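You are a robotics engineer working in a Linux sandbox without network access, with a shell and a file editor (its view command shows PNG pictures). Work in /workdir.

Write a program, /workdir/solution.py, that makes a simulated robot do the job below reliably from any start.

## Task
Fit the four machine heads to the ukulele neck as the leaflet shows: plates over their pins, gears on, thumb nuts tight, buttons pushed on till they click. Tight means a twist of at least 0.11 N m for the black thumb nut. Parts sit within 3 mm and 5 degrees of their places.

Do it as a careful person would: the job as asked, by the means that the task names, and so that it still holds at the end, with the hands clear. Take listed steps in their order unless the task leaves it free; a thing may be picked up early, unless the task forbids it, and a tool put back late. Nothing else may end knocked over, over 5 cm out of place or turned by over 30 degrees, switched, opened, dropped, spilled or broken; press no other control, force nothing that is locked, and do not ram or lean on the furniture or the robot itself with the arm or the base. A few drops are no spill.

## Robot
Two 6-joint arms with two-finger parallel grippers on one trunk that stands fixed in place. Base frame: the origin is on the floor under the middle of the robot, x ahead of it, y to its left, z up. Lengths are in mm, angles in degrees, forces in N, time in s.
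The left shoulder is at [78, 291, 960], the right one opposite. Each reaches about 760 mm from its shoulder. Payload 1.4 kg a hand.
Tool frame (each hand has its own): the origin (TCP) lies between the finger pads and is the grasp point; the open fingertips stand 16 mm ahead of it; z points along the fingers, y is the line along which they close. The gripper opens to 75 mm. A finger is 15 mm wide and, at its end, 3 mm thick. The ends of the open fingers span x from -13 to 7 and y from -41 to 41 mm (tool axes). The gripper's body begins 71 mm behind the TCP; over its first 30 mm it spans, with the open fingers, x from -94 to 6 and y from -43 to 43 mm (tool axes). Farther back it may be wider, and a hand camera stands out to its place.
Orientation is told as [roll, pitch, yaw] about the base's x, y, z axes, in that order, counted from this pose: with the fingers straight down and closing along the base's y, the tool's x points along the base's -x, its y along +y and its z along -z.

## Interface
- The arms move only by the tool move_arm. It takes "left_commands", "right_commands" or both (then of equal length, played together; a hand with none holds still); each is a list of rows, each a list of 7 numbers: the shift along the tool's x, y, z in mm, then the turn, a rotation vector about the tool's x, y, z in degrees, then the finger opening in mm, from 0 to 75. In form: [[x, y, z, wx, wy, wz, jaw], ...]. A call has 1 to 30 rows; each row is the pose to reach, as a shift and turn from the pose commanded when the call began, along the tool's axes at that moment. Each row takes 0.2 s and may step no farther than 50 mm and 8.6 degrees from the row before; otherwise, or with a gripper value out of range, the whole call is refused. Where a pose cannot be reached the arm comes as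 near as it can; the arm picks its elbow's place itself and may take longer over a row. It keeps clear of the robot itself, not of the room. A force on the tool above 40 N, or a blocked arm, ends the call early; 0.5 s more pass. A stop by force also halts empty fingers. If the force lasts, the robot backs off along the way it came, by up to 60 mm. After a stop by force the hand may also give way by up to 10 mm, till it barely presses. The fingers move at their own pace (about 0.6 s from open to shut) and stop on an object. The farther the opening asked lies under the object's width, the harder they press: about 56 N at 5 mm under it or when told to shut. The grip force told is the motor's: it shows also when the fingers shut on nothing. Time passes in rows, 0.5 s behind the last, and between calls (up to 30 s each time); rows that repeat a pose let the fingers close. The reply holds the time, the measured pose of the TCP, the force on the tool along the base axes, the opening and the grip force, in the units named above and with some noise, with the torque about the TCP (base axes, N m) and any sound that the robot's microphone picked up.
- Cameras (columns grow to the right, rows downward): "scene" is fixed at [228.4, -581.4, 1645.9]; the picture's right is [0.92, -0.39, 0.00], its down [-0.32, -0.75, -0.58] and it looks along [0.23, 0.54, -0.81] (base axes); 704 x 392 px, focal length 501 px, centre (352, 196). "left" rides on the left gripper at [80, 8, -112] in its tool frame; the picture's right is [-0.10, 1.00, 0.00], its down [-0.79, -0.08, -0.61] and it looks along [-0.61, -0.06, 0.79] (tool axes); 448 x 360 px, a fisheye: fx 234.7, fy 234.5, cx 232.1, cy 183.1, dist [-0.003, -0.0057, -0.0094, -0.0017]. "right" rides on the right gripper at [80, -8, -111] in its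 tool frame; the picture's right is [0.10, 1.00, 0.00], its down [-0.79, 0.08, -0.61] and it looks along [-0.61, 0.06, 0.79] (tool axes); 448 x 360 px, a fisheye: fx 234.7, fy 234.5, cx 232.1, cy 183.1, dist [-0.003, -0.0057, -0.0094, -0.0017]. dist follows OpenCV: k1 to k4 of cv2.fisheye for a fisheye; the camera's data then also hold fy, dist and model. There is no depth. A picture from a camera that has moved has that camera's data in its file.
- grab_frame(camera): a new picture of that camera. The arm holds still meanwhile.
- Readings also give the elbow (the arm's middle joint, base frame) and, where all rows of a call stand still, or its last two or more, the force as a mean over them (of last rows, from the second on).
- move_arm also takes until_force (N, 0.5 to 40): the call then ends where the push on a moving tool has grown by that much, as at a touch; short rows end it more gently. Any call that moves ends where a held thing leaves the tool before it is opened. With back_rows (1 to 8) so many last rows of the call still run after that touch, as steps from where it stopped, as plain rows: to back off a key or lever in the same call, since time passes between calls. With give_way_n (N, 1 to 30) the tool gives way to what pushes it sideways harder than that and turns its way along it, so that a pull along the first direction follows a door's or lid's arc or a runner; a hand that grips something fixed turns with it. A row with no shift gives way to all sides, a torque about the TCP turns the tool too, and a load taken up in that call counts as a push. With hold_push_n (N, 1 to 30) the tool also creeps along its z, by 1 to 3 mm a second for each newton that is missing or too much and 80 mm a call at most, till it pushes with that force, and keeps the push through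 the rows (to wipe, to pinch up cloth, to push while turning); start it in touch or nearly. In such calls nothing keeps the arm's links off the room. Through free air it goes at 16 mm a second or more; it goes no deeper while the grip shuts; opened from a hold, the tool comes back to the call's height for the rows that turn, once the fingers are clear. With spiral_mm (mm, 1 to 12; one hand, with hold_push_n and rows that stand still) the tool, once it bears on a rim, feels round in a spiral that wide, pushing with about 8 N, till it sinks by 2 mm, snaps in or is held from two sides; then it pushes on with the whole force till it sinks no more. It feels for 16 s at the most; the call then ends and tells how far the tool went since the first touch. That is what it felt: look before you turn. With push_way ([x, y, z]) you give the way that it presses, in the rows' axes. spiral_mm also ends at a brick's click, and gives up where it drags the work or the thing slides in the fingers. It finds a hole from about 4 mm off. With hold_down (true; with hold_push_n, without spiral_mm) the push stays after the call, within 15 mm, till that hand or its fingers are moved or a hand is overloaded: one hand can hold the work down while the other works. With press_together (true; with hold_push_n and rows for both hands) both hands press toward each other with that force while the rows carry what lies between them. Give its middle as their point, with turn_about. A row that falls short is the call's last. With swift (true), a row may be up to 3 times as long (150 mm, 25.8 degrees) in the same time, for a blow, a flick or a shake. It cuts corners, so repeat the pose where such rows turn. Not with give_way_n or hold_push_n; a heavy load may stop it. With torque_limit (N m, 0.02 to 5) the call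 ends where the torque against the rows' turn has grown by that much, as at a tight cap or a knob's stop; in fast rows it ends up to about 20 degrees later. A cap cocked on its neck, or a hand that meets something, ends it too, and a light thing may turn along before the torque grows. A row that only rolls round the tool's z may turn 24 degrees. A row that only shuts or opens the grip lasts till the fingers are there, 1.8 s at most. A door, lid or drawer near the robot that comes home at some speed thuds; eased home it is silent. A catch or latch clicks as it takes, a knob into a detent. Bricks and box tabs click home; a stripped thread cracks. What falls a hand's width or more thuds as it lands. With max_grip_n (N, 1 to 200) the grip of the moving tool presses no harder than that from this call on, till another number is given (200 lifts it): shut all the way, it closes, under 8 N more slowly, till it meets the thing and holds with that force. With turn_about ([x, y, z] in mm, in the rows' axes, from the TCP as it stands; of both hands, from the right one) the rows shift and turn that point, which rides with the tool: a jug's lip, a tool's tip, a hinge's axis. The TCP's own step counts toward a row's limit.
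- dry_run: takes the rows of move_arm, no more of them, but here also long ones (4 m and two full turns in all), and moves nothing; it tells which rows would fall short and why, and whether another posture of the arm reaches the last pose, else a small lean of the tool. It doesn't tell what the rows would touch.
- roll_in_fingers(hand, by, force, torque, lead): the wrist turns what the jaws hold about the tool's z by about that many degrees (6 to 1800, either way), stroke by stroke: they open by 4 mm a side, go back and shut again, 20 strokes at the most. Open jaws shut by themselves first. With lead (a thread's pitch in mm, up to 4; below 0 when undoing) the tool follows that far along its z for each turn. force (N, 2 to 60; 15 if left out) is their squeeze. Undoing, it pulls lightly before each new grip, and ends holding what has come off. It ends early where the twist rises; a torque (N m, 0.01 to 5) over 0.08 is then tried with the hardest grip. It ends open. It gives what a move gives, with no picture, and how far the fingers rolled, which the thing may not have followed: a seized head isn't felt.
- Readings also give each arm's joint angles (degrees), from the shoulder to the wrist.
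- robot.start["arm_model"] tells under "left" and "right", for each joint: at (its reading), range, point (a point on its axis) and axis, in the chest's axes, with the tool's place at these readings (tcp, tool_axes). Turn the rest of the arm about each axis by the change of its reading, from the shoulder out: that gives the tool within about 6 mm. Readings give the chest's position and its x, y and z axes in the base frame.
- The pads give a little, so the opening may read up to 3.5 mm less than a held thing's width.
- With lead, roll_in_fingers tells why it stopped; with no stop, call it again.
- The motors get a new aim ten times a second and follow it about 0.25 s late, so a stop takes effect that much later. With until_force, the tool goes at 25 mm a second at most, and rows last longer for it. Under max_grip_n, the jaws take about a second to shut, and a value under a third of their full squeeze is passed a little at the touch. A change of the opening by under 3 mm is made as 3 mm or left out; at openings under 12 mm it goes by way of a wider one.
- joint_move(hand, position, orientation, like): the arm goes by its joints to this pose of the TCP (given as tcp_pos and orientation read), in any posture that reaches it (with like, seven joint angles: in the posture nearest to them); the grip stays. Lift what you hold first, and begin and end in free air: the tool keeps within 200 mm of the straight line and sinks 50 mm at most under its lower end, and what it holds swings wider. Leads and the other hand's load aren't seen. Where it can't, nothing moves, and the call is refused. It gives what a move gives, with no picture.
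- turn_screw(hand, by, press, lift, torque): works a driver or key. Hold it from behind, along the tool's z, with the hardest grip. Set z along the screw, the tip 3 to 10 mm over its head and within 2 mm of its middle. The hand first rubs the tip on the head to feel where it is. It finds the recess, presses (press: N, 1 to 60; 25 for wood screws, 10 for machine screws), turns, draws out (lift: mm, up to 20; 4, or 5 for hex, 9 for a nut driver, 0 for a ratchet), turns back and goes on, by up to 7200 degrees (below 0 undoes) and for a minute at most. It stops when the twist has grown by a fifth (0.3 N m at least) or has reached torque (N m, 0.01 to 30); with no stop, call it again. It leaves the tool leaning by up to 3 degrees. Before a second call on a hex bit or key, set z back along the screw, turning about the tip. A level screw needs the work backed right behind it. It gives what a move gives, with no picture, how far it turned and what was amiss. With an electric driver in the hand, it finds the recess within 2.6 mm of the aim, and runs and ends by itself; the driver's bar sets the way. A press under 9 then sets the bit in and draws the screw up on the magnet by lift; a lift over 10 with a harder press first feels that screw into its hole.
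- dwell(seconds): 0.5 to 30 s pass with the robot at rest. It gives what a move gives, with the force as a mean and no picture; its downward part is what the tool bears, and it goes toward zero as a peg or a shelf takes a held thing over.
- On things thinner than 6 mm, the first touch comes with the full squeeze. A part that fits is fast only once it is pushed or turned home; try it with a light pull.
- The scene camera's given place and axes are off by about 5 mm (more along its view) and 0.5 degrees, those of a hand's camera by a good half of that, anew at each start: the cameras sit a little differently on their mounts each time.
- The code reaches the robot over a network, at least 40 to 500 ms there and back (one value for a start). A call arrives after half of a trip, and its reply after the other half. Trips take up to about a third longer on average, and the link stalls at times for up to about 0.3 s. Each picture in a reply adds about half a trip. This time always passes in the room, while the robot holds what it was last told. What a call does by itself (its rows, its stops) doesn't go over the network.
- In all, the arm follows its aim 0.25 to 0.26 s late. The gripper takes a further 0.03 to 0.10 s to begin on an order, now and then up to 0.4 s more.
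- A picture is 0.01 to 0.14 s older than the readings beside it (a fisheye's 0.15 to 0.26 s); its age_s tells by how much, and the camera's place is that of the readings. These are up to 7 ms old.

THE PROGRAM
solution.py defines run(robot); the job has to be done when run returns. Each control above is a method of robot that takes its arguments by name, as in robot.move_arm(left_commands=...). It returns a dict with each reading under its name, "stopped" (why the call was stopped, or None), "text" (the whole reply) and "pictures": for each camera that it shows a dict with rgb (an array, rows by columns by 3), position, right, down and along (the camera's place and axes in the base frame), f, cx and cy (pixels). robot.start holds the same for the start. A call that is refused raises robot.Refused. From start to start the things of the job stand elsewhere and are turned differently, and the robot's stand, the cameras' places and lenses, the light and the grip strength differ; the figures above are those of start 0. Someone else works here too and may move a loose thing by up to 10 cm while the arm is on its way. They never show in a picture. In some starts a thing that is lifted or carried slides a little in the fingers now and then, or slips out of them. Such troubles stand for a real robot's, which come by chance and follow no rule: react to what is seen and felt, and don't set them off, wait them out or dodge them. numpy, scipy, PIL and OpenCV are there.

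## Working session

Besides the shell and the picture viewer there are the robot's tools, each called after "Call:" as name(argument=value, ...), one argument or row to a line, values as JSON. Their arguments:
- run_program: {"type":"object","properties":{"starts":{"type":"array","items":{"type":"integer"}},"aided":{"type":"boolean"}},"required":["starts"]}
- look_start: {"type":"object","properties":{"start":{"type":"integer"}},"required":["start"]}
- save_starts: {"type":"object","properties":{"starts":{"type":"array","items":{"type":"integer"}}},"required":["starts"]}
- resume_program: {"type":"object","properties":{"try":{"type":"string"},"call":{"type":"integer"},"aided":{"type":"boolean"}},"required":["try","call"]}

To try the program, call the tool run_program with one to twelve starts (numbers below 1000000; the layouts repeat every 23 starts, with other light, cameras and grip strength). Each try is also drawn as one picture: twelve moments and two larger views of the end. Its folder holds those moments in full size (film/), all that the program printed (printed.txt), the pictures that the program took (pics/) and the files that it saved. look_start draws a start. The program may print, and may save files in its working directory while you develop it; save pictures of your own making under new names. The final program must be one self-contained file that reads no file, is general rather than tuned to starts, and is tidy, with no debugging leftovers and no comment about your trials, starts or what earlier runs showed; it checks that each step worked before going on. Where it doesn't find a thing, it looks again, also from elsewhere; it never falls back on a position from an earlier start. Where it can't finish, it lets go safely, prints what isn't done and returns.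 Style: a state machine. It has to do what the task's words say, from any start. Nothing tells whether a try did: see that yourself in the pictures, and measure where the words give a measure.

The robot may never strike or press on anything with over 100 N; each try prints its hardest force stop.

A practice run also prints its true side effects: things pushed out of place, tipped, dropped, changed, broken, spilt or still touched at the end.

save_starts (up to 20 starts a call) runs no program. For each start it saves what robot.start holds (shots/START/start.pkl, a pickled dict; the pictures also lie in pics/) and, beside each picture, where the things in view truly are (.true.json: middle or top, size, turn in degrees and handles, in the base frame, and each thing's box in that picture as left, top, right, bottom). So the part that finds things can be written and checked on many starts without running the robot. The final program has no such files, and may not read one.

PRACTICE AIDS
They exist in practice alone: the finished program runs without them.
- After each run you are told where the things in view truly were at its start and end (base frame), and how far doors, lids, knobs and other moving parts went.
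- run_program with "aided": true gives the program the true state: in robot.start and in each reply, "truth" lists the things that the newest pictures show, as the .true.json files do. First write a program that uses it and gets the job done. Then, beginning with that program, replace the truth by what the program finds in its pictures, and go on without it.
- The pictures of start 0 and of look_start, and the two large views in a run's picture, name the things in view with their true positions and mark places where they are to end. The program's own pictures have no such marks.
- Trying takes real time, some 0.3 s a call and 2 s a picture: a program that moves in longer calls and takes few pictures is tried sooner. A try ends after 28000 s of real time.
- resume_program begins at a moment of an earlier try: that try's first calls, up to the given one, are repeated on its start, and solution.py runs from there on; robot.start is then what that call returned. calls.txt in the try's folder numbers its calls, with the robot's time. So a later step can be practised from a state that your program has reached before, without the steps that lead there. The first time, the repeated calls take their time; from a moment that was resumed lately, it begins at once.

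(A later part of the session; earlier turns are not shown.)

```bash
cd /workdir && cat dev/src/60_arm.py dev/src/65_room.py
```

```text
# -------------------------------------------------------------------------------------- motion

class Trouble(Exception):
    """A step did not go as meant."""


class Arm:
    """Sends one arm along joint postures and keeps track of the pose it was last told."""

    STEP_MM, STEP_DEGREES = 36, 6
    STIFFNESS = np.array([80, 80, 80, 10, 10, 10])  # N m per radian

    def __init__(self, robot, belief, side):
        self.robot, self.side = robot, side
        self.model = ArmModel(belief, robot.start, side)
        self.linkage = self.model.linkage
        self.reply = robot.start
        self.aim, self.settled = self.model.read, 0
        self.jaw = min(self.gap, 75)
        self.held = self.hold = None

    @property
    def gap(self):
        return self.reply[self.side + "_finger_gap"]

    @property
    def force(self):
        return np.array(self.reply.get(self.side + "_mean force", self.reply[self.side + "_force"]))

    @property
    def torque(self):
        return np.array(self.reply[self.side + "_wrist_torque"])

    @property
    def pose(self):
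        return self.model.pose

    @property
    def aimed_joints(self):
        return self.linkage.joints(self.aim)

    def send(self, postures, jaws=None, **options):
        """Play one row per posture. Returns why the robot ended early, if it did."""
        poses = self.linkage.pose(np.clip(postures, self.linkage.limits[:, 0] + 1, self.linkage.limits[:, 1] - 1))
        jaws = np.broadcast_to(self.jaw if jaws is None else jaws, len(poses))
        while len(poses):
            twists = twist_of(inverse(self.aim) @ poses[:30])
            steps = np.linalg.norm(np.diff(twists, axis=0, prepend=0).reshape(-1, 2, 3), axis=2)
            allowed = (steps < np.array([49, 8.5]) * (1 + 2 * options.get("swift", 0))).all(1)
            count = int(np.cumprod(allowed & (np.linalg.norm(twists[:, 3:], axis=1) < 175)).sum())
            if count == 0:
                poses, jaws = np.r_[[self.aim @ twisted(twists[0] / 2)], poses], np.r_[jaws[0], jaws]
                continue
            rows = np.c_[twists[:count], np.clip(jaws[:count], 0, 75)].tolist()
            try:
                self.reply = self.robot.move_arm(**{self.side + "_commands": rows}, **options)
            except self.robot.Refused as refusal:
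                return str(refusal)
            ended = self.reply["stopped"] or next((key for key in self.reply if "out of reach" in key), None)
            self.aim, self.jaw = read_pose(self.reply, self.side) if ended else poses[count - 1], jaws[count - 1]
            self.model.note(self.reply, self.aim)
            if ended:
                self.settled = 0
                return ended
            poses, jaws = poses[count:], jaws[count:]
        return None

    def between(self, postures, step=STEP_MM):
        """Rows from the present aim through these postures."""
        rows = [self.aimed_joints]
        for goal in postures:
            if self.linkage.spare(goal) < -1:
                raise Trouble(f"the {self.side} arm does not reach there")
            poses = self.linkage.pose(np.linspace(rows[-1], goal, 13))
            twists = twist_of(inverse(poses[:-1]) @ poses[1:]) * 12
            need = max(np.linalg.norm(twists[:, :3], axis=1).max() / step,
                       np.linalg.norm(twists[:, 3:], axis=1).max() / self.STEP_DEGREES)
            rows += list(np.linspace(rows[-1], goal, int(need) + 2)[1:])
        return rows[1:]

    def strain(self, q, point, force, torque=(0, 0, 0)):
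        """How far beyond a posture to aim for a point of the tool to exert a force and a torque (N m)."""
        load = np.r_[np.degrees(force) / 1000, torque] @ self.linkage.jacobian(q, point)
        return np.degrees(load / self.STIFFNESS) * (1 + self.model.BENDING)

    def rocked(self, rows, point=TIP, count=9):
        """The rows with a rocking about a point of the tool that dies away at the last of them.

        It moves every joint beyond its friction, which so leaves the joints where they are aimed."""
        slope = self.linkage.jacobian(rows[0], point)
        turn = np.r_[0, 0, 0, carry(spin(2, rows[-1][0]), (0.95, 0.85, 0.5))]
        swing = np.linalg.solve(slope.T @ slope + 0.01 * np.eye(6), slope.T @ turn)
        rows = list(rows) + [rows[-1]] * count
        return [row + swing * min(left / count, 1) * (-1) ** left for left, row in zip(range(len(rows))[::-1], rows)]

    def play(self, rows, jaws=None, **options):
        ended = self.send(rows, jaws, **options)
        if ended:
            raise Trouble(f"the {self.side} arm ended early: {ended}")

    def move(self, postures, jaw=None, settle=False, step=STEP_MM):
        """Go through free air."""
        rows = self.between(postures, step)
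        self.play(rows + (self.rocked(rows[-1:]) if settle else []), jaw)
        if settle:
            self.settled += 1
            self.aim = self.aim @ twisted(twist_of(inverse(self.aim) @ self.model.read) / min(self.settled, 10))

    def glide(self, goal, point=TIP, force=(0, 0, 0), torque=(0, 0, 0), step=3):
        """Go a short way to a true pose and press there with a point of the tool."""
        q = self.model.joints_for(goal)
        rows = self.between([q], step)
        if np.any(force) or np.any(torque):
            rows += list(q + np.outer((0, 0, 0.3, 0.6, 1), self.strain(q, point, force, torque)))
        self.play(self.rocked(rows, point))

    def within_reach(self, pose):
        """The pose, leaned toward or away from the shoulder as little as the joints need."""
        tip, leans = carry(pose, TIP), span(24, 2)
        pivot = flat(*tip, bearing(tip - self.linkage.foot))
        poses = pivot @ spin(1, leans) @ inverse(pivot) @ pose
        return poses[np.argmax(np.minimum(self.linkage.spare(self.model.joints_for(poses)), 2) - np.abs(leans) / 100)]

    def lift(self, height, step=6):
        self.glide(self.within_reach(raised(self.pose, height)), step=step)

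    def coax(self, goal, point, press, drag, lean, captive):
        """Work a hole over the peg on whose end its rim has caught.

        One side of the rim leans ahead, dips past the end and is drawn against the peg's flank. That
        centres the hole, which is then righted. A captive hole is first pushed to the other side."""
        marks = [(0, 0, 0, 0.5), (4, 1, -0.8, 1)] if captive else [(0, 1, 0, 0), (3, 1, 0, 1)]
        marks = np.array(marks + [(10, 1, 1, 1), (12, 1, 1, 1), (17, 0, 0.5, 1), (19, 0, 0, 1)])
        leans, drags, presses = (np.interp(np.arange(20), marks[:, 0], column) for column in marks.T[1:])
        q = self.model.joints_for(leaned(goal, point, press, drag, lean * leans))
        q += [self.strain(row, point, a * drag + b * press) for row, a, b in zip(q, drags, presses)]
        self.play(self.rocked(self.between(q[:1], 6) + list(q[1:]), point))

    def set_jaw(self, *openings):
        self.play([self.aimed_joints] * len(openings), openings)


# ----------------------------------------------------------------------------------- the room

def box_distance(points, low, high):
    over = np.maximum(np.subtract(low, points), points - high)
    return np.linalg.norm(np.maximum(over, 0), axis=-1) + np.minimum(over.max(-1), 0)


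def hand_balls(gap):
    """Balls (x, y, z, radius) that cover the hand; the first eight are the fingers' ends."""
    ends = [(5.5, 1.5, 15, 1.5), (-3, 1.5, 15, 1.5), (4, 3, 0, 3), (-16, 2.5, 0, 3)]
    roots = [(1, 6, -20, 6), (-35, 5, -20, 6), (-3, 10, -42, 10), (-32, 9, -42, 10), (-62, 8, -42, 10),
             (-5, 12, -62, 12), (-45, 12, -62, 12), (-83, 12, -62, 12)]
    fingers = [(x, way * (gap / 2 + y), z, r) for x, y, z, r in ends + roots for way in (-1, 1)]
    body = [(x, y, -86, 17) for x in (-10, -44, -78) for y in (-30, 30)]
    return np.array(fingers + body + [(-44, 0, -125, 34), (-44, 0, -170, 40), (30, 0, -140, 12), (86, 0, -119, 24)], float)


class Heights:
    """How high things stand on the bench, carved out of the views that show it bare.

    Shiny things mirror the bench in their flanks, so up to some height a top alone counts too."""

    CELL, CORNER, CELLS = 3.0, np.array([0.0, -750.0]), (310, 500)
    LEVELS = np.array([4, 12, 22, 33, 44, 54, 64, 74, 95, 130, 180, 240.0])
    SHINY = 75

    def __init__(self, shop):
        self.floor = shop.bench.pose[2, 3]
        self.cells = self.CORNER + self.CELL * grid(*map(np.arange, self.CELLS))
        standing = np.ones(len(self.cells), bool)
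        beyond_platform = box_distance(self.cells, PLATFORM.corners.min(0)[:2], PLATFORM.corners.max(0)[:2]) > 45
        self.layers, self.known = [], self.under(shop.loose(KINDS, 0.6))
        for level in self.LEVELS:
            points = np.c_[self.cells, np.full(len(self.cells), self.floor + level)]
            seen, clear, bare = sum(self.votes(view, points[standing], shop) for view in shop.survey)
            if not self.layers:
                self.bare = ((bare >= 1) & (bare >= 0.7 * seen)).reshape(self.CELLS)
                self.top = cv2.morphologyEx(self.bare.astype(np.uint8), cv2.MORPH_CLOSE, np.ones((15, 15), np.uint8)) > 0
            standing[standing] = (seen > 0) & (clear < 0.25 * seen)
            layer = standing & beyond_platform
            if 20 < level < self.SHINY:
                over = self.top.ravel() & beyond_platform
                layer[over] |= self.floating(shop, points[over])
            self.layers.append(cv2.morphologyEx(layer.reshape(self.CELLS).astype(np.uint8), cv2.MORPH_OPEN, np.ones((3, 3), np.uint8)))
        self.leave_out([])

    def under(self, parts):
        near = [np.linalg.norm(self.cells - part.middle[:2], axis=1) < part.shape.radius + 7 for part in parts]
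        return np.any(near + [np.zeros(len(self.cells), bool)], axis=0).reshape(self.CELLS)

    def behind(self, view, points):
        """Where the rays through the points meet the bench."""
        eye = view.camera[:3, 3]
        return eye + (points - eye) * (eye[2] - self.floor) / np.maximum(eye[2] - points[:, 2:], 1)

    def votes(self, view, points, shop):
        """A view's votes, with the known parts counted as bare bench."""
        votes = view.votes(points, shop)
        return np.maximum(votes, votes[0] * self.at(self.known, self.behind(view, points)))

    def floating(self, shop, points):
        """Which points hide the bench from several views and lie in front of it in hardly any."""
        seen = clear = hiding = 0
        for view in shop.survey:
            votes = self.votes(view, points, shop)
            seen, clear = seen + votes[0], clear + votes[1]
            hiding = hiding + (votes[0] > votes[1]) * self.at(self.top, self.behind(view, points))
        return (hiding >= 2) & (seen >= 3) & (clear < 0.2 * seen)

    def leave_out(self, parts):
        """Parts are kept track of one by one, so their places count as bare here."""
        near = self.under(parts)
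        self.bare |= near
        for layer in self.layers[:4]:
            layer[near] = 0
        self.distances = np.dstack([self.spread(1 - layer) for layer in self.layers])

    def spread(self, free):
        return np.minimum(cv2.distanceTransform(free.astype(np.uint8), cv2.DIST_L2, 5) * self.CELL, 300)

    def at(self, table, points):
        index = np.clip(np.round((points[..., :2] - self.CORNER) / self.CELL), 0, np.subtract(self.CELLS, 1)).astype(int)
        return table[index[..., 0], index[..., 1]]

    def distance(self, points):
        tops = self.floor + np.append(self.LEVELS[1:], 300)
        return np.hypot(self.at(self.distances, points), np.maximum(points[..., 2:] - tops, 0)).min(-1)


def unscreened(shop, eye, points, beyond=1.0, margin=2):
    """Which rays from the eye to the points, drawn out that many times, miss the platform, the neck and the leaflet."""
    free = np.ones(len(points), bool)
    for shape, pose, doubt in ((PLATFORM, np.eye(4), 12), (NECK, shop.neck.pose, 0), (LEAFLET, shop.leaflet.pose, 4)):
        into = inverse(pose)
        for solid in shape.body[:2]:
            free[free] = solid.entry(carry(into, eye), carry(into, points[free]), margin + doubt) > beyond
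    return free


class View:
    """A picture with the readings that belong to it."""

    def __init__(self, picture, arm):
        self.picture, self.model, self.q = picture, arm.model, arm.model.q
        self.fingers = finger_shape(round(arm.gap, 1))

    def cameras(self, x):
        return self.model.camera_poses(x, self.q)

    @property
    def camera(self):
        return self.cameras(self.model.belief.mean)

    def open_pixels(self):
        """Where the picture shows the room and not the hand."""
        pixels = grid(*map(np.arange, self.picture.size // 4)) * 4 + 1.5
        into = inverse(self.model.pose_at(self.q)) @ self.camera
        hidden = self.fingers.hides(into[:3, 3], carry(into, 400 * self.picture.rays(pixels)), 2.5)
        mask = (self.picture.shows(pixels) & ~hidden).reshape(self.picture.size // 4).T
        return cv2.resize(mask.astype(np.float32), self.picture.size.tolist(), interpolation=cv2.INTER_NEAREST)

    def colours(self, points):
        """The colours that the picture has at points of the room, and which of them it shows."""
        pixels = self.picture.project(carry(inverse(self.camera), points))
        return sample(self.picture.colour, pixels), sample(self.open_pixels, pixels) > 0.5

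    def detail(self):
        """The picture's small dark and light marks."""
        bright = self.picture.colour[..., 2]
        marks = np.clip(cv2.GaussianBlur(bright, (0, 0), 1.2) - cv2.GaussianBlur(bright, (0, 0), 6), -0.2, 0.2)
        return marks * cv2.erode(self.open_pixels, np.ones((13, 13), np.uint8))

    def votes(self, points, shop):
        """For each point: seen; seen in front of the bench or the floor; seen in front of the bench."""
        colour, shown = self.colours(points)
        shown &= np.linalg.norm(points - self.camera[:3, 3], axis=1) < 650
        shown[shown] = unscreened(shop, self.camera[:3, 3], points[shown], 3)
        bare = likeness("bench", colour) > 0.5
        floor = (colour[:, 0] > 0.1) & (colour[:, 1] > 0.15)
        return np.array([shown, shown & (bare | floor), shown & bare], int)
```

```bash
cd /workdir && cat dev/src/70_shop.py dev/src/73_parts.py
```

```text
class Shop:
    """What is known about the bench and both arms, with the means to look and to move safely."""

    def __init__(self, robot):
        self.robot, self.belief = robot, Filter()
        self.arms = [Arm(robot, self.belief, side) for side in SIDES]
        self.bench_colours = {side: [np.array([0.2, 0.44, 4.8])] for side in SIDES}
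        self.bench = self.neck = self.leaflet = self.heights = None
        self.parts, self.survey, self.fitted = [], [], set()
        self.random = np.random.default_rng(0)

    def other(self, arm):
        return self.arms[1 - self.arms.index(arm)]

    def nearest_first(self, place):
        return sorted(self.arms, key=lambda arm: np.linalg.norm(arm.linkage.foot - place))

    def loose(self, kinds, trust=0.4):
        return [part for part in self.parts if part.kind in kinds and part.parent is self.bench and part.trust > trust]

    def part_at(self, place, kind):
        near = [part for part in self.parts if np.linalg.norm(part.middle - place) < 20]
        return next((part for part in near if part.parent is self.bench or part.kind == kind), None)

    def on_headstock(self, points):
        local = carry(inverse(self.neck.pose), points)
        return (self.beside_neck(points) < 0) & (local[..., 1] > -100) & (local[..., 2] > -15)

    def on_bench(self, part):
        return part.parent is self.bench and not self.on_headstock(part.middle)

    # ---- looking

    def look(self, arm):
        """Take a picture and set the hand's pose right by the neck, if it shows."""
        data = self.robot.grab_frame(camera=arm.side)["pictures"][arm.side]
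        colours = self.bench_colours[arm.side]
        leeway = np.array([0.025, 0.045, 0.35]) if len(colours) > 6 else np.inf
        picture = Picture(data, np.median(colours[-1:] if len(colours) < 3 else colours[1:16], axis=0), leeway)
        colours.append(picture.bench_colour)
        view = View(picture, arm)
        view.anchored = self.neck is not None and self.measure(view, self.neck, 0.45, 40)
        return view

    def tracker(self, view, shape, thing=None):
        into = inverse(view.camera)
        screens = [(view.fingers, into @ view.model.pose_at(view.q)), (PLATFORM, into)]
        screens += [(other.shape, into @ other.pose) for other in [self.neck, self.leaflet] + self.parts
                    if other is not None and other is not thing]
        return Tracker(view.picture, shape, screens)

    def measure(self, view, thing, support=0.5, count=12, slack=None):
        """Correct the estimates by a thing's outline. False if the picture doesn't bear it out.

        The slack tells how far the thing may have shifted since it was last seen."""
        shapes = {self.bench: LYING_SHAPES, self.neck: SEATED_SHAPES}.get(thing.parent, LIFTED_SHAPES)
        shape = thing.shape if thing.is_tipped else shapes.get(thing.kind, thing.shape)
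        return self.take_in(self.tracker(view, shape, thing), thing, support, count, slack,
                            lambda x: inverse(view.cameras(x)) @ thing.poses(x))

    def shows(self, view, thing):
        """Whether enough of a thing's outline should be in a view."""
        return len(self.tracker(view, thing.shape, thing).outline(inverse(view.camera) @ thing.pose)[0]) >= 25

    def measure_fingers(self, view):
        return self.take_in(Tracker(view.picture, view.fingers, []), None, 0.6, 40, None,
                            lambda x: inverse(view.cameras(x)) @ view.model.true_poses(x, view.q))

    def take_in(self, tracker, thing, support, count, slack, function):
        expected, slope = self.belief.linearise(function)
        cov = slope @ self.belief.cov @ slope.T
        sighting, shifted = tracker.find(expected, cov), False
        if slack is not None:
            wide = cov + np.diag(np.square(slack))
            other = tracker.find(expected, wide)
            shifted = (other.support > sighting.support + np.interp(other.support, (0.5, 0.7), (0.4, 0.15))
                       or other.support > 0.8 and other.snugness > sighting.snugness + 0.12)
            if shifted:
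                sighting, cov = other, wide
        off = twist_of(inverse(expected) @ sighting.pose)
        surprise = np.sqrt(off @ np.linalg.solve(cov + 1e-3 * np.eye(6), off))
        good = sighting.support >= support and sighting.count >= count and surprise < 7
        trace("sight", (thing.kind if thing else "fingers") + "*" * bool(shifted), tracker, sighting, off, cov, surprise, good)  # dev
        if good:
            if shifted:
                self.belief.loosen(thing, slack)
            self.belief.update(function, sighting.pose, sighting.information, sighting.pull)
        return good

    def note_touch(self, thing, point, base, level):
        """A point of a hand or of what it holds rests at a level of the bench's or the neck's frame."""
        def place(x):
            return frame(carry(inverse(base.poses(x)) @ thing.poses(x), point))

        seen = place(self.belief.mean)
        trace("touch", seen[2, 3] - level)  # dev
        seen[2, 3] = level
        self.belief.update(place, seen, np.diag([0, 0, 1 / 0.4 ** 2, 0, 0, 0]), np.zeros(6))

    # ---- keeping clear

    def distances(self, points):
        """From points to the nearest obstacle but the arms, the bench's top, the neck and the loose parts."""
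        found = [box_distance(points, PLATFORM.corners.min(0), PLATFORM.corners.max(0)) - 8]
        if self.leaflet is not None:
            local = carry(inverse(self.leaflet.pose @ spin(1, 30)), points)
            found.append(box_distance(local, (0, -210, -100), (150, 210, 297)))
        if self.heights is not None:
            found.append(self.heights.distance(points))
        return np.min(found, axis=0)

    def beside_neck(self, points):
        """How far points lie beside the neck and its cradle, seen from above."""
        local = carry(inverse(self.neck.pose), points)[..., :2]
        head = (local @ HEADSTOCK_SIDES[:, :2].T + HEADSTOCK_SIDES[:, 2]).max(-1)
        return np.minimum(head, box_distance(local, (-30, -400), (30, 90)))

    def from_neck(self, points, finished=False):
        """From points to the bench, the neck and its posts, and to the shafts and buttons that it has or will have."""
        local, beside = carry(inverse(self.neck.pose), points), self.beside_neck(points)
        over = local[..., 2] - 4 * (local[..., 1] < -100)
        found = [np.hypot(np.maximum(beside, 0), np.maximum(over, 0)) + np.minimum(np.maximum(beside, over), 0),
                 box_distance(local, (-36, -45, 0), (36, 45, 21)), local[..., 2] + NECK_HEIGHT]
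        for seat in range(len(SEATS)):
            on_shaft = carry(inverse(SEATS[seat]), local) - (0, SHAFT_Y, SHAFT_Z)
            for kind, corners in (("plate", [(SHAFT_END, -6, -6), (0, 6, 6)]), ("button", [(-57, -14, -5), (-30, 14, 5)])):
                if finished or (kind, seat) in self.fitted:
                    found.append(box_distance(on_shaft, *corners))
        return np.min(found, axis=0)

    def crowding(self, hands, gap, skip):
        """For each pose of a hand, whether the ends of its fingers meet something that stands on the headstock."""
        ends, met = carry(hands, grid((6.7, 1, -4), (-gap / 2 - 2, gap / 2 + 2), [15])), False
        for thing in [self.neck] + [part for part in self.parts if part.parent is self.neck and part is not skip]:
            local = carry(inverse(thing.pose), ends)
            for solid in thing.shape.solids:
                if solid.corners[:, 2].max() > 5:
                    met = met | ((local @ solid.planes[:, :3].T + solid.planes[:, 3]).max(-1) < 0.5).any(-1)
        return met

    def clearance(self, arm, q, gap, skip=None, working=False, finished=False):
        """The least room round the hand in each posture. At work, the fingers' ends may touch down."""
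        balls = hand_balls(gap)
        if arm.held is not None and not working:
            load = carry(arm.held.seen_from(arm.model), box(*zip(arm.held.shape.corners.min(0), arm.held.shape.corners.max(0))))
            balls = np.vstack([balls, np.c_[load, np.zeros(8)]])
        points = carry(arm.model.pose_at(q), balls[:, :3])
        room = self.distances(points)
        if not working:
            other = self.other(arm)
            elbow, wrist, tool = other.linkage.links(other.model.q)
            for ball in (*np.linspace(elbow[:3, 3], wrist[:3, 3], 4), *carry(tool, [(-44, 0, -150), (-44, 0, -50), (60, 0, -115)])):
                room = np.minimum(room, np.linalg.norm(points - ball, axis=-1) - 85)
        shoulder = carry(frame(arm.linkage.foot) @ spin(2, q[..., 0]), (arm.linkage.offset, 0, 0))
        elbow, wrist = (link[..., :3, 3] for link in arm.linkage.links(q)[:2])
        for share, radius in ((-0.1, 75), (0.25, 55), (0.5, 50)):
            room = np.minimum(room, np.linalg.norm(points - (shoulder + share * (elbow - shoulder))[..., None, :], axis=-1) - radius)
        if self.neck is not None:
            below = self.from_neck(points, finished)
            if working:
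                ends = points[..., :8, :]
                below[..., :8] = np.where(ends[..., 2] > self.neck.pose[2, 3] - 5, 99, self.beside_neck(ends))
            room = np.minimum(room, below)
        for part in self.parts:
            if part is not skip and part is not arm.held and part.parent is self.bench:
                local = carry(inverse(part.pose), points)
                room = np.minimum(room, box_distance(local, part.shape.corners.min(0), part.shape.corners.max(0)))
        forearm = self.distances(np.stack([wrist, (3 * wrist + elbow) / 4], -2)) - 42
        return np.minimum((room - balls[:, 3]).min(-1), forearm.min(-1))

    def travel(self, arm, goal, jaw=None, settle=True):
        """Go to a true pose of the hand, rising and drawing in as far as the way needs."""
        if self.clearance(arm, arm.model.q, arm.gap) < 2:
            arm.lift(25)
        start, end = arm.aimed_joints, arm.model.joints_for(arm.within_reach(goal))
        gap = max(arm.gap, jaw or 0)
        need = min(22.0, self.clearance(arm, np.array([start, end]), gap).min() - 1.5)
        routes = []
        for rise, draw in itertools.product((0, 30, 60, 100, 150, 220), (0, 40, 100)):
            top = min(arm.pose[2, 3], goal[2, 3]) + rise
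            vias = [self.drawn_in(arm, q, top, draw) for q in (start, end)]
            stops = [start, *vias, end]
            route = np.concatenate([np.linspace(a, b, count) for a, b, count in zip(stops, stops[1:], (5, 24, 5))])
            if arm.linkage.spare(route).min() > min(3, arm.linkage.spare(np.array([start, end])).min() - 0.1):
                room = self.clearance(arm, route, gap)
                short = max(need - room.min(), 0) + max(22 - room[9:-9].min(), 0) * ramp(np.abs(end - start).max(), 5, 12)
                routes.append((30 * short + rise + draw, stops[1:]))
                if short == 0 and draw == 0:
                    break
        if not routes:
            raise Trouble("no way leads there")
        arm.move(min(routes, key=lambda route: route[0])[1], jaw, settle)

    @staticmethod
    def drawn_in(arm, q, top, draw):
        pose = arm.linkage.pose(q)
        pose[:2, 3] -= draw * unit(pose[:2, 3] - arm.linkage.foot[:2])
        pose[2, 3] += max(top - arm.model.pose_at(q)[2, 3], 0)
        return arm.linkage.joints(pose)

    def park(self, arm):
        swing = 12 * np.sign(arm.linkage.foot[1])
        goal = lookout(arm, swing, 240, 50, 0)
        if np.linalg.norm(arm.pose[:3, 3] - goal[:3, 3]) > 30:
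            self.travel(arm, goal, settle=False)


def hand_pose(place, heading, tilt, point=TIP):
    """The hand with a point of it at a place, the fingers leaning toward a heading and closing level."""
    return frame(place) @ spin(2, heading) @ spin(1, 180 - np.asarray(tilt, float)) @ frame(-np.asarray(point))


def lookout(arm, swing, out, up, tilt, turn=0):
    """A pose told from the arm's own shoulder."""
    place = carry(frame(arm.linkage.foot) @ spin(2, swing) @ frame(np.stack(np.broadcast_arrays(out, 0, up), -1)), (0, 0, 0))
    return hand_pose(place, np.add(swing, turn), tilt, (0, 0, 0))


# ------------------------------------------------------------------------------- finding parts

@dataclass
class Find:
    """A loose part that the pictures show."""
    kind: str
    shape: Shape
    pose: np.ndarray
    support: float = 0.0
    snugness: float = 0.0

    @property
    def middle(self):
        return carry(self.pose, self.shape.middle)


# For each kind: the radius that it fills on the bench and the ring round it that it leaves free.
BLOBS = {"plate": (14, 30, 36), "gear": (9, 16, 21), "nut": (7, 14, 19), "button": (10, 18, 23)}


def blobs(shop, views, kind, centre, reach, level):
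    """Places at a level where the views have a patch of this kind's colour and size, best first."""
    steps = span(reach + 40, 2.0)
    cells = grid(centre[0] + steps, centre[1] + steps, [level + (2 if kind == "plate" else 5)])
    total, count = np.zeros((2, len(cells)), np.float32)
    for view in views:
        near = np.flatnonzero(np.linalg.norm(cells - view.camera[:3, 3], axis=1) < 600)
        colour, shown = view.colours(cells[near])
        weight = shown * unscreened(shop, view.camera[:3, 3], cells[near]) * (300 / np.linalg.norm(cells[near] - view.camera[:3, 3], axis=1)) ** 4
        if kind == "plate":
            total[near] += weight * (1 - likeness("bench", colour)) * (1 - likeness("wood", colour)) * ramp(colour[:, 1], 0.08, -0.02)
        else:
            total[near] += weight * likeness(SHAPES[kind].solids[0].material, colour)
        count[near] += weight
    share = (total / (count + 0.01)).reshape(len(steps), -1)
    inner, low, high = BLOBS[kind]
    radii = np.linalg.norm(grid(span(high, 2.0), span(high, 2.0)), axis=1).reshape(len(span(high, 2.0)), -1)
    disc, ring = radii <= inner, (radii >= low) & (radii <= high)
    merit = cv2.filter2D(share, -1, (disc / disc.sum() - ring / ring.sum()).astype(np.float32))
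    peaks = np.flatnonzero((merit > 0.3) & (merit == cv2.dilate(merit, np.ones((inner + 1, inner + 1), np.uint8))))
    peaks = peaks[np.abs(cells[peaks, :2] - centre[:2]).max(1) <= reach]
    return cells[peaks[np.argsort(-merit.ravel()[peaks])]]


def likely_places(shop, views, kind, centre, reach):
    """Where a part of a kind may lie: on the bench round a place, or fallen on the headstock."""
    low = blobs(shop, views, kind, centre, reach, shop.bench.pose[2, 3])
    behind_leaflet = box_distance(carry(inverse(shop.leaflet.pose), low)[:, :2], (0, -210), (999, 210)) < 0
    over_top = shop.heights.at(shop.heights.spread(~shop.heights.top), low) < 25
    high = blobs(shop, views, kind, shop.neck.pose[:3, 3], 100, shop.neck.pose[2, 3] + 1)
    return [*low[(shop.beside_neck(low) > -4) & over_top & ~behind_leaflet][:14], *high[shop.on_headstock(high)][:6]]


def identify(shop, views, kind, place, shape):
    """Fit a shape with its origin near a place, in the nearest views that show it. On the headstock it may lean."""
    known, leans = shop.part_at(place, kind), shop.on_headstock(place)
    views = sorted((view for view in views if view.colours(place[None])[1][0]), key=lambda view: (
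        not unscreened(shop, view.camera[:3, 3], place[None] + (0, 0, 2))[0], np.linalg.norm(view.camera[:3, 3] - place)))
    trackers = [(shop.tracker(view, shape, known), inverse(view.camera)) for view in views[:4]]
    yaws = range(0, 180, 15) if shape is TIPPED_SHAPES.get(kind) else [0] if KINDS[kind].is_round else range(0, 360, 10)
    reach = 9 if leans else 5
    shifts = np.pad(grid(span(reach, 1.7), span(reach, 1.7), (0, 3, 7) if leans else [0]), ((0, 0), (0, 3)))
    trials = []
    for yaw in yaws:
        pose = flat(*place[:2], (shop.neck if leans else shop.bench).pose[2, 3], yaw)
        merit = sum((tracker.scores(into @ pose, shifts, 2.0) for tracker, into in trackers[:2]), np.zeros(len(shifts)))
        trials.append((merit.max(), pose @ twisted(shifts[merit.argmax()])))
    finds = [Find(kind, shape, flat(*place))]
    cov = np.diag(np.square([2.5, 2.5, *((2.5, 9, 9) if leans else (0.5, 0.1, 0.1)), 8 * (len(yaws) > 1)]))
    for _, pose in sorted(trials, key=lambda trial: -trial[0])[:5]:
        sightings = [(tracker.find(into @ pose, cov) if leans else tracker.fit(into @ pose, into @ pose, cov, (3, 2, 1.5)), into)
                     for tracker, into in trackers]
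        sightings = [(sighting, inverse(into) @ sighting.pose) for sighting, into in sightings if sighting.count >= 12]
        if sightings:
            weights = np.array([sighting.count for sighting, _ in sightings]) ** 2
            twist = np.average([twist_of(inverse(pose) @ seen) for _, seen in sightings], axis=0, weights=weights)
            marks = np.average([(sighting.support, sighting.snugness) for sighting, _ in sightings], axis=0, weights=weights)
            finds.append(Find(kind, shape, pose @ twisted(twist * (1, 1, leans, leans, leans, 1)), *marks))
    return max(finds, key=lambda find: find.snugness)


def appraise(shop, views, kind, place):
    """Like identify. What has newly come to a place may lie on its side; what a taller cap fits better is no nut."""
    find = identify(shop, views, kind, place, SHAPES[kind])
    if shop.on_headstock(place) or shop.heights.at(shop.heights.bare, place):
        if kind in TIPPED_SHAPES and find.support < 0.9:
            tipped = identify(shop, views, kind, place, TIPPED_SHAPES[kind])
            return tipped if tipped.snugness > find.snugness + 0.08 and tipped.support > 0.6 else find
    elif kind == "nut" and identify(shop, views, kind, place, TALL_CAP).snugness > find.snugness:
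        find.support *= 0.33
    return find


def detect(shop, views, kinds, centre, reach):
    """The parts that the views show round a place, the surest first, no two in one spot."""
    finds = [appraise(shop, views, kind, place) for kind in kinds for place in likely_places(shop, views, kind, centre, reach)]
    kept = []
    for find in sorted(finds, key=lambda find: -find.support):
        if find.support > 0.3 and all(np.linalg.norm(find.middle - other.middle) > 22 for other in kept):
            kept.append(find)
    return kept
```

```bash
cd /workdir && cat dev/src/75_survey.py dev/src/80_grasp.py
```

```text
# -------------------------------------------------------------------------------------- survey

def find_neck(shop):
    """Look about from high up and match the neck's shape to the mahogany that shows."""
    views = []
    for inward, turn in ((-5, 0), (30, 10), (10, -35), (25, 45)):
        for arm in shop.arms:
            way = -np.sign(arm.linkage.foot[1])
            shop.travel(arm, lookout(arm, way * inward, 250, 50, 18, way * turn), 75)
            views.append(shop.look(arm))
            shop.measure_fingers(views[-1])
        if len(views) >= 4:
            merit, x, y, z, yaw = max(match_neck(views, z) for z in arm.linkage.foot[2] - np.arange(120, 241, 30))
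            trace("neck", merit, x, y, z, yaw)  # dev
            if merit > 0.4:
                shop.bench = Thing(shop.belief, "bench", None, None, flat(0, 0, z - NECK_HEIGHT), [0, 0, 25, 0, 0, 0])
                shop.neck = Thing(shop.belief, "neck", NECK, shop.bench, flat(x, y, NECK_HEIGHT, yaw), [25, 25, 0.2, 0.05, 0.05, 5])
                return views
    raise Trouble("the neck is not to be seen")


def match_neck(views, z):
    cells = grid(np.arange(100, 900, 6), np.arange(-700, 700, 6), [z])
    total, count = np.zeros((2, len(cells)), np.float32)
    for view in views:
        colour, shown = view.colours(cells)
        weight = shown / np.linalg.norm(cells - view.camera[:3, 3], axis=1) ** 4 * 400 ** 4
        total += weight * likeness("wood", colour) * ramp(colour[:, 1], 0.25, 0.15)
        count += weight
    wood = (total / (count + 0.05)).reshape(134, 234)
    best = []
    for yaw in range(-90, 91, 5):
        stencil = np.zeros((121, 121), np.uint8)
        for outline in (HEADSTOCK, grid((-22, 22), (-330, -100))[[0, 1, 3, 2]]):
            corners = carry(spin(2, yaw), np.c_[outline, 0 * outline[:, 0]])[:, 1::-1] / 6 + 60
            cv2.fillConvexPoly(stencil, cv2.convexHull(np.round(corners).astype(np.int32)), 1)
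        rim = cv2.dilate(stencil, np.ones((11, 11), np.uint8)) - stencil
        merit = cv2.filter2D(wood, -1, (stencil / stencil.sum() - rim / rim.sum()).astype(np.float32), borderType=cv2.BORDER_CONSTANT)
        best.append((merit.max(), *cells[merit.argmax()], yaw))
    return max(best)


def find_leaflet(shop):
    """Find the plane behind the neck in which all views agree on the leaflet's print, then its edges."""
    def poses(options):
        return shop.neck.pose @ frame(np.c_[options[:, :2], np.full(len(options), -NECK_HEIGHT)]) @ spin(2, options[:, 2])

    def best(options, count):
        marks = (np.array([sample(view.detail, view.picture.project(carry(into @ pose, sheet))) for view, into in views])
                 for pose in poses(options))
        return options[np.argsort([(mark ** 2).sum() - (mark.sum(0) ** 2).sum() for mark in marks])[:count]]

    views = [(view, inverse(view.camera)) for view in shop.survey]
    sheet = carry(spin(1, 30), grid([0], span(220, 6), np.arange(70, 290, 6)))
    coarse = best(grid(np.arange(25, 200, 6), [-110], span(22, 2)), 5)
    middle = poses(best(np.vstack([option + grid(span(4, 1.4), [0], span(1.2, 0.6)) for option in coarse]), 1))[0]
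    twists = np.outer(span(180, 3), np.eye(6)[1])
    merit = sum(shop.tracker(view, LEAFLET, shop.leaflet).sparse_scores(into @ middle, twists) for view, into in views)
    local = inverse(shop.bench.pose) @ middle @ twisted(twists[np.argmax(merit)])
    shop.leaflet = Thing(shop.belief, "leaflet", LEAFLET, shop.bench, local, [2, 3, 0, 0, 0, 0.5])
    trace("leaflet", twist_of(shop.leaflet.seen_from(shop.neck)), merit.max())  # dev


def viewpoints(shop, arm, target, distances, lowest):
    """Postures, clear of everything, from which the camera has the target well in view."""
    options = grid(distances, span(105, 15), np.arange(-20, 41, 10))
    gaze = unit(np.array([0, -0.28, 1.0]))
    points = carry(arm.model.mount, options[:, :1] * gaze)
    poses = hand_pose(target, bearing(target - arm.linkage.foot) + options[:, 1], options[:, 2], points)
    q = arm.model.joints_for(poses)
    tips = carry(poses, TIP)
    fit = (arm.linkage.spare(q) > 6) & (tips[:, 2] > shop.bench.pose[2, 3] + lowest)
    fit[fit] = shop.clearance(arm, q[fit], 75) > 25
    return poses[fit], options[fit]


def calibrate(shop, arm, distances, lowest, count):
    """See the headstock from postures that differ as much as they can."""
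    taken, seen = [], 0
    for _ in range(count + 2):
        poses, options = viewpoints(shop, arm, shop.neck.pose[:3, 3], distances, lowest)
        if seen == count or not len(poses):
            break
        marks = options / (60, 60, 18)
        if taken:
            merit = np.linalg.norm(marks[:, None] - taken, axis=2).min(1) - 0.5 * marks[:, 0] - 0.3 * np.abs(marks[:, 1])
        else:
            merit = -np.abs(marks[:, 1]) - 0.5 * marks[:, 0]
        taken.append(marks[merit.argmax()])
        shop.travel(arm, poses[merit.argmax()], 75)
        view = shop.look(arm)
        shop.survey.append(view)
        seen += view.anchored
    return seen


def cover(shop, arm, cells, wanted, count, height=190):
    """Take the views that show most of the cells; wanted tells how many more views each needs."""
    options = grid(span(75, 15), np.arange(200, 481, 40), (-15, 0, 15), span(80, 40))
    poses = lookout(arm, options[:, 0], options[:, 1], shop.bench.pose[2, 3] + height - arm.linkage.foot[2], options[:, 2], options[:, 3])
    q = arm.model.joints_for(poses)
    local = carry(inverse(shop.neck.pose) @ poses, (0, 0, 0))
    fit = (arm.linkage.spare(q) > 6) & (np.abs(local[:, 1]) < 330) & (local[:, 0] < 40)
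    fit[fit] = shop.clearance(arm, q[fit], 75) > 30
    poses, sample_view = poses[fit], next(view for view in shop.survey if view.model is arm.model)
    worth = []
    for camera in poses @ arm.model.mount:
        shown = sample(sample_view.open_pixels, sample_view.picture.project(carry(inverse(camera), cells))) > 0.5
        shown[shown] = unscreened(shop, camera[:3, 3], cells[shown], margin=10)
        worth.append(shown * ramp(np.linalg.norm(cells - camera[:3, 3], axis=1), 560, 380))
    worth, views = np.array(worth), []
    for _ in range(count * (len(poses) > 0)):
        gains = worth @ np.maximum(wanted, 0) ** 2
        best = gains.argmax()
        if gains[best] < 0.02 * len(cells):
            break
        wanted -= worth[best]
        shop.travel(arm, poses[best], 75)
        views.append(shop.look(arm))
        worth[np.linalg.norm((poses @ arm.model.mount - poses[best] @ arm.model.mount)[:, :3, 3], axis=1) < 60] = 0
    return views


def bench_cells(shop):
    """Points all over the part of the bench that the arms can get at."""
    cells = carry(shop.neck.pose, grid(span(320, 22), span(440, 30), [4 - NECK_HEIGHT]))
    reach = np.min([np.linalg.norm(cells[:, :2] - arm.linkage.foot[:2], axis=1) for arm in shop.arms], axis=0)
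    return cells[(reach < 760) & (shop.distances(cells) > 0) & (shop.beside_neck(cells) > 10)]


def survey(shop):
    shop.neck = shop.leaflet = None
    for arm in shop.arms:
        arm.model.forget()
    lookouts = find_neck(shop)
    shop.survey = []
    arms = shop.nearest_first(shop.neck.pose[:3, 3])
    for arm in arms:
        shop.park(shop.other(arm))
        if not calibrate(shop, arm, (260, 320, 400, 500), 190, 3):
            raise Trouble(f"the {arm.side} camera does not make out the headstock")
    shop.survey += lookouts
    find_leaflet(shop)
    cells = bench_cells(shop)
    wanted = np.full(len(cells), 3.0)
    for arm in arms[::-1]:
        shop.park(shop.other(arm))
        calibrate(shop, arm, (180, 220), 95, 2)
        shop.survey += cover(shop, arm, cells, wanted, 5)
    find_leaflet(shop)
    shop.heights = Heights(shop)


# ------------------------------------------------------------------------------------- grasps

@dataclass(frozen=True)
class Kind:
    """How a kind of part is held, and where it ends in the frame of its seat."""
    name: str
    pinch: tuple  # where the pads take it, and the height of their lowest corner
    top: tuple  # where a fingertip can slide it
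    width: float
    opening: float
    is_round: bool
    home: tuple
    entry: tuple  # from its home to where the fitting begins
    threaded: float = 0  # a height over its home at which its hole is surely round the post
    margin: float = 0
    rest: float = 0  # how high over its home it comes to rest

    @property
    def turns(self):
        """The headings, told from its x axis, from which the fingers can take it."""
        return np.arange(0, 360, 15.0 if self.is_round else 180.0)


KINDS = {
    "plate": Kind("machine head plate", (0, SHAFT_Y, PLATE_THICKNESS), (0, 5, PLATE_THICKNESS), 8, 18, False,
                  (0, 0, 0), (0, 0, 22), 13, 2.5),
    "gear": Kind("brass gear", (0, 0, 2), (0, 0, 8), 24, 38, True, (0, 0, PLATE_THICKNESS), (0, 0, 20), 11, 2.5),
    "nut": Kind("thumb nut", (0, 0, 2), (0, 0, 10), 18, 32, True, (0, 0, PLATE_THICKNESS + 8), (0, 0, 11), 6, 1, 6.2),
    "button": Kind("tuning button", (-1, 0, 0), (0, 0, 9), 27.5, 41, False, (-43.5, SHAFT_Y, SHAFT_Z - 4.5), (-15, 0, 0)),
}
TILTS = np.arange(-30, 46, 5.0)
HEADINGS = np.arange(0, 360, 15.0)
HOVER = 35


def grip_pose(place, heading, tilt):
    """The hand with its pads over a place and their lowest corner at its height."""
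    pinch = np.stack(np.broadcast_arrays(np.interp(tilt, (0, 45), (-0.8, 2)), 0, 12), -1)
    pose = hand_pose(place, heading, tilt, pinch)
    pose[..., 2, 3] += np.asarray(place)[..., 2] - carry(pose, TOES)[..., 2].min(-1)
    return pose


@dataclass
class Grasp:
    """An arm, with the hand's heading told from the part's x axis, and its tilt."""
    arm: Arm
    turn: float
    tilt: float

    def pose(self, kind, pose):
        return grip_pose(carry(pose, KINDS[kind].pinch), yaw_of(pose) + self.turn, self.tilt)


def awkwardness(shop, arm, ways, opening, skip=None, finished=False):
    """What speaks against each way, a list of the hand's poses; infinite where it can't be taken."""
    q = arm.model.joints_for(np.array(ways))
    spare = arm.linkage.spare(q).min(0)
    cost = np.full(spare.shape, np.inf)
    fit = spare > 4.5
    if fit.any():
        room = shop.clearance(arm, q[:, fit], opening, skip, True, finished).min(0)
        cost[fit] = np.where(room > 1, 20 / np.clip(room, 1, 15) + 20 / np.minimum(spare[fit] - 3, 25), np.inf)
    return cost


def grasp_costs(shop, part, poses, entry=(0, 0, 0), finished=False):
    """The costs of holding a part at these poses, over arm, pose, turn and tilt."""
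    kind = KINDS[part.kind]
    hands = grip_pose(carry(poses, kind.pinch)[:, None, None], (yaw_of(poses)[:, None] + kind.turns)[..., None], TILTS)
    before = frame(poses[:, :3, :3] @ np.array(entry, float))[:, None, None] @ hands
    ways = [hands, raised(before, HOVER if entry[2] == 0 else 10)] + [before] * bool(entry[0])
    taste = np.abs(TILTS - 8) / 12
    return np.array([awkwardness(shop, arm, ways, kind.opening, part, finished) + taste for arm in shop.arms])


def taking_costs(shop, part, finished=False):
    """Like grasp_costs where the part lies, and dearer where something would hide it from the camera."""
    costs = grasp_costs(shop, part, part.pose[None], finished=finished)
    if part.parent is shop.bench:
        kind, top = KINDS[part.kind], carry(part.pose, KINDS[part.kind].top)
        hands = grip_pose(carry(part.pose, kind.pinch), (yaw_of(part.pose) + kind.turns)[:, None], TILTS)
        eyes = (raised(hands, 25) @ shop.arms[0].model.mount)[..., None, :3, 3]
        rays = top + (eyes - top) * np.linspace(0.15, 0.7, 8)[:, None]
        costs += 10 * (np.minimum(shop.distances(rays), shop.from_neck(rays)).min(-1) < 3)
    return costs


def free_spots(shop, part):
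    """Bare places on the bench, well apart, where a part can be set down."""
    heights = shop.heights
    room = heights.spread(heights.bare).ravel()
    for other in shop.parts:
        if other is not part and other.parent is shop.bench:
            room = np.minimum(room, np.linalg.norm(heights.cells - other.middle[:2], axis=1) - other.shape.radius)
    room = np.minimum(room, shop.beside_neck(np.c_[heights.cells, np.zeros(len(room))]) - 15)
    reach = np.array([np.linalg.norm(heights.cells - arm.linkage.foot[:2], axis=1) for arm in shop.arms])
    merit = np.minimum(room, part.shape.radius + 25) - 0.08 * np.abs(reach - 390).min(0) - 0.03 * reach.max(0)
    merit[room < part.shape.radius + 6] = -np.inf
    spots = []
    while len(spots) < 10 and np.isfinite(merit.max()):
        spots.append(heights.cells[merit.argmax()])
        merit[np.linalg.norm(heights.cells - spots[-1], axis=1) < 55] = -np.inf
    return np.array(spots).reshape(-1, 2)


def spot_poses(shop, part, spots, options):
    """The part's poses for options of (the spot's number, yaw)."""
    centres = np.c_[spots[options[:, 0].astype(int)], np.full(len(options), shop.bench.pose[2, 3])]
    return frame(centres) @ spin(2, options[:, 1]) @ flat(*-part.shape.middle[:2])


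@dataclass
class Plan:
    """How to take a part, and the level pose to bring it to: its home, or a stop on the bench."""
    grasp: Grasp
    goal: np.ndarray
    direct: bool
    cost: float
    taking: float


def plan_move(shop, part, home, whim=0, stops=True, aside=False):
    """The cheapest grasp that gets a part home, if need be by setting it down and taking it anew.

    A whim varies the choice, so that what has failed isn't tried in just the same way. A part that
    is moved aside goes only as far as a stop that the finished neck will leave free."""
    kind = KINDS[part.kind]

    def by_hold(costs):
        """A round part is held alike from every heading."""
        return costs.min(2, keepdims=True) if kind.is_round else costs

    taking = taking_costs(shop, part)
    taking += whim * shop.random.uniform(0, 1, taking.shape)
    fitting = grasp_costs(shop, part, home[None], kind.entry)
    goals, ending, onward = home[None], fitting, np.array([np.inf if aside else 0])
    if stops and np.isfinite(taking.min()) and (taking + by_hold(fitting) + onward).min() > 16:
        spots = free_spots(shop, part)
        poses = spot_poses(shop, part, spots, grid(np.arange(len(spots)), [0] if kind.is_round else HEADINGS))
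        resting = grasp_costs(shop, part, poses, finished=aside)
        holds, rest = by_hold(resting), np.minimum(by_hold(fitting), 50 if aside else np.inf)
        for _ in range(2):
            after = (holds + rest).min((0, 2, 3)) + 4
            rest = np.minimum(rest, (holds + after[:, None, None]).min(1, keepdims=True, initial=np.inf))
        goals, ending, onward = np.concatenate([goals, poses]), np.concatenate([fitting, resting], 1), np.append(onward, after)
    total = taking + by_hold(ending) + onward[:, None, None]
    side, goal, turn, tilt = np.unravel_index(total.argmin(), total.shape)
    swivel = kind.turns[ending[side, goal, :, tilt].argmin()] - kind.turns[turn] if kind.is_round else 0
    grasp = Grasp(shop.arms[side], kind.turns[turn], TILTS[tilt])
    return Plan(grasp, goals[goal] @ spin(2, swivel), goal == 0, total.min(), taking[side, 0, turn, tilt])
```

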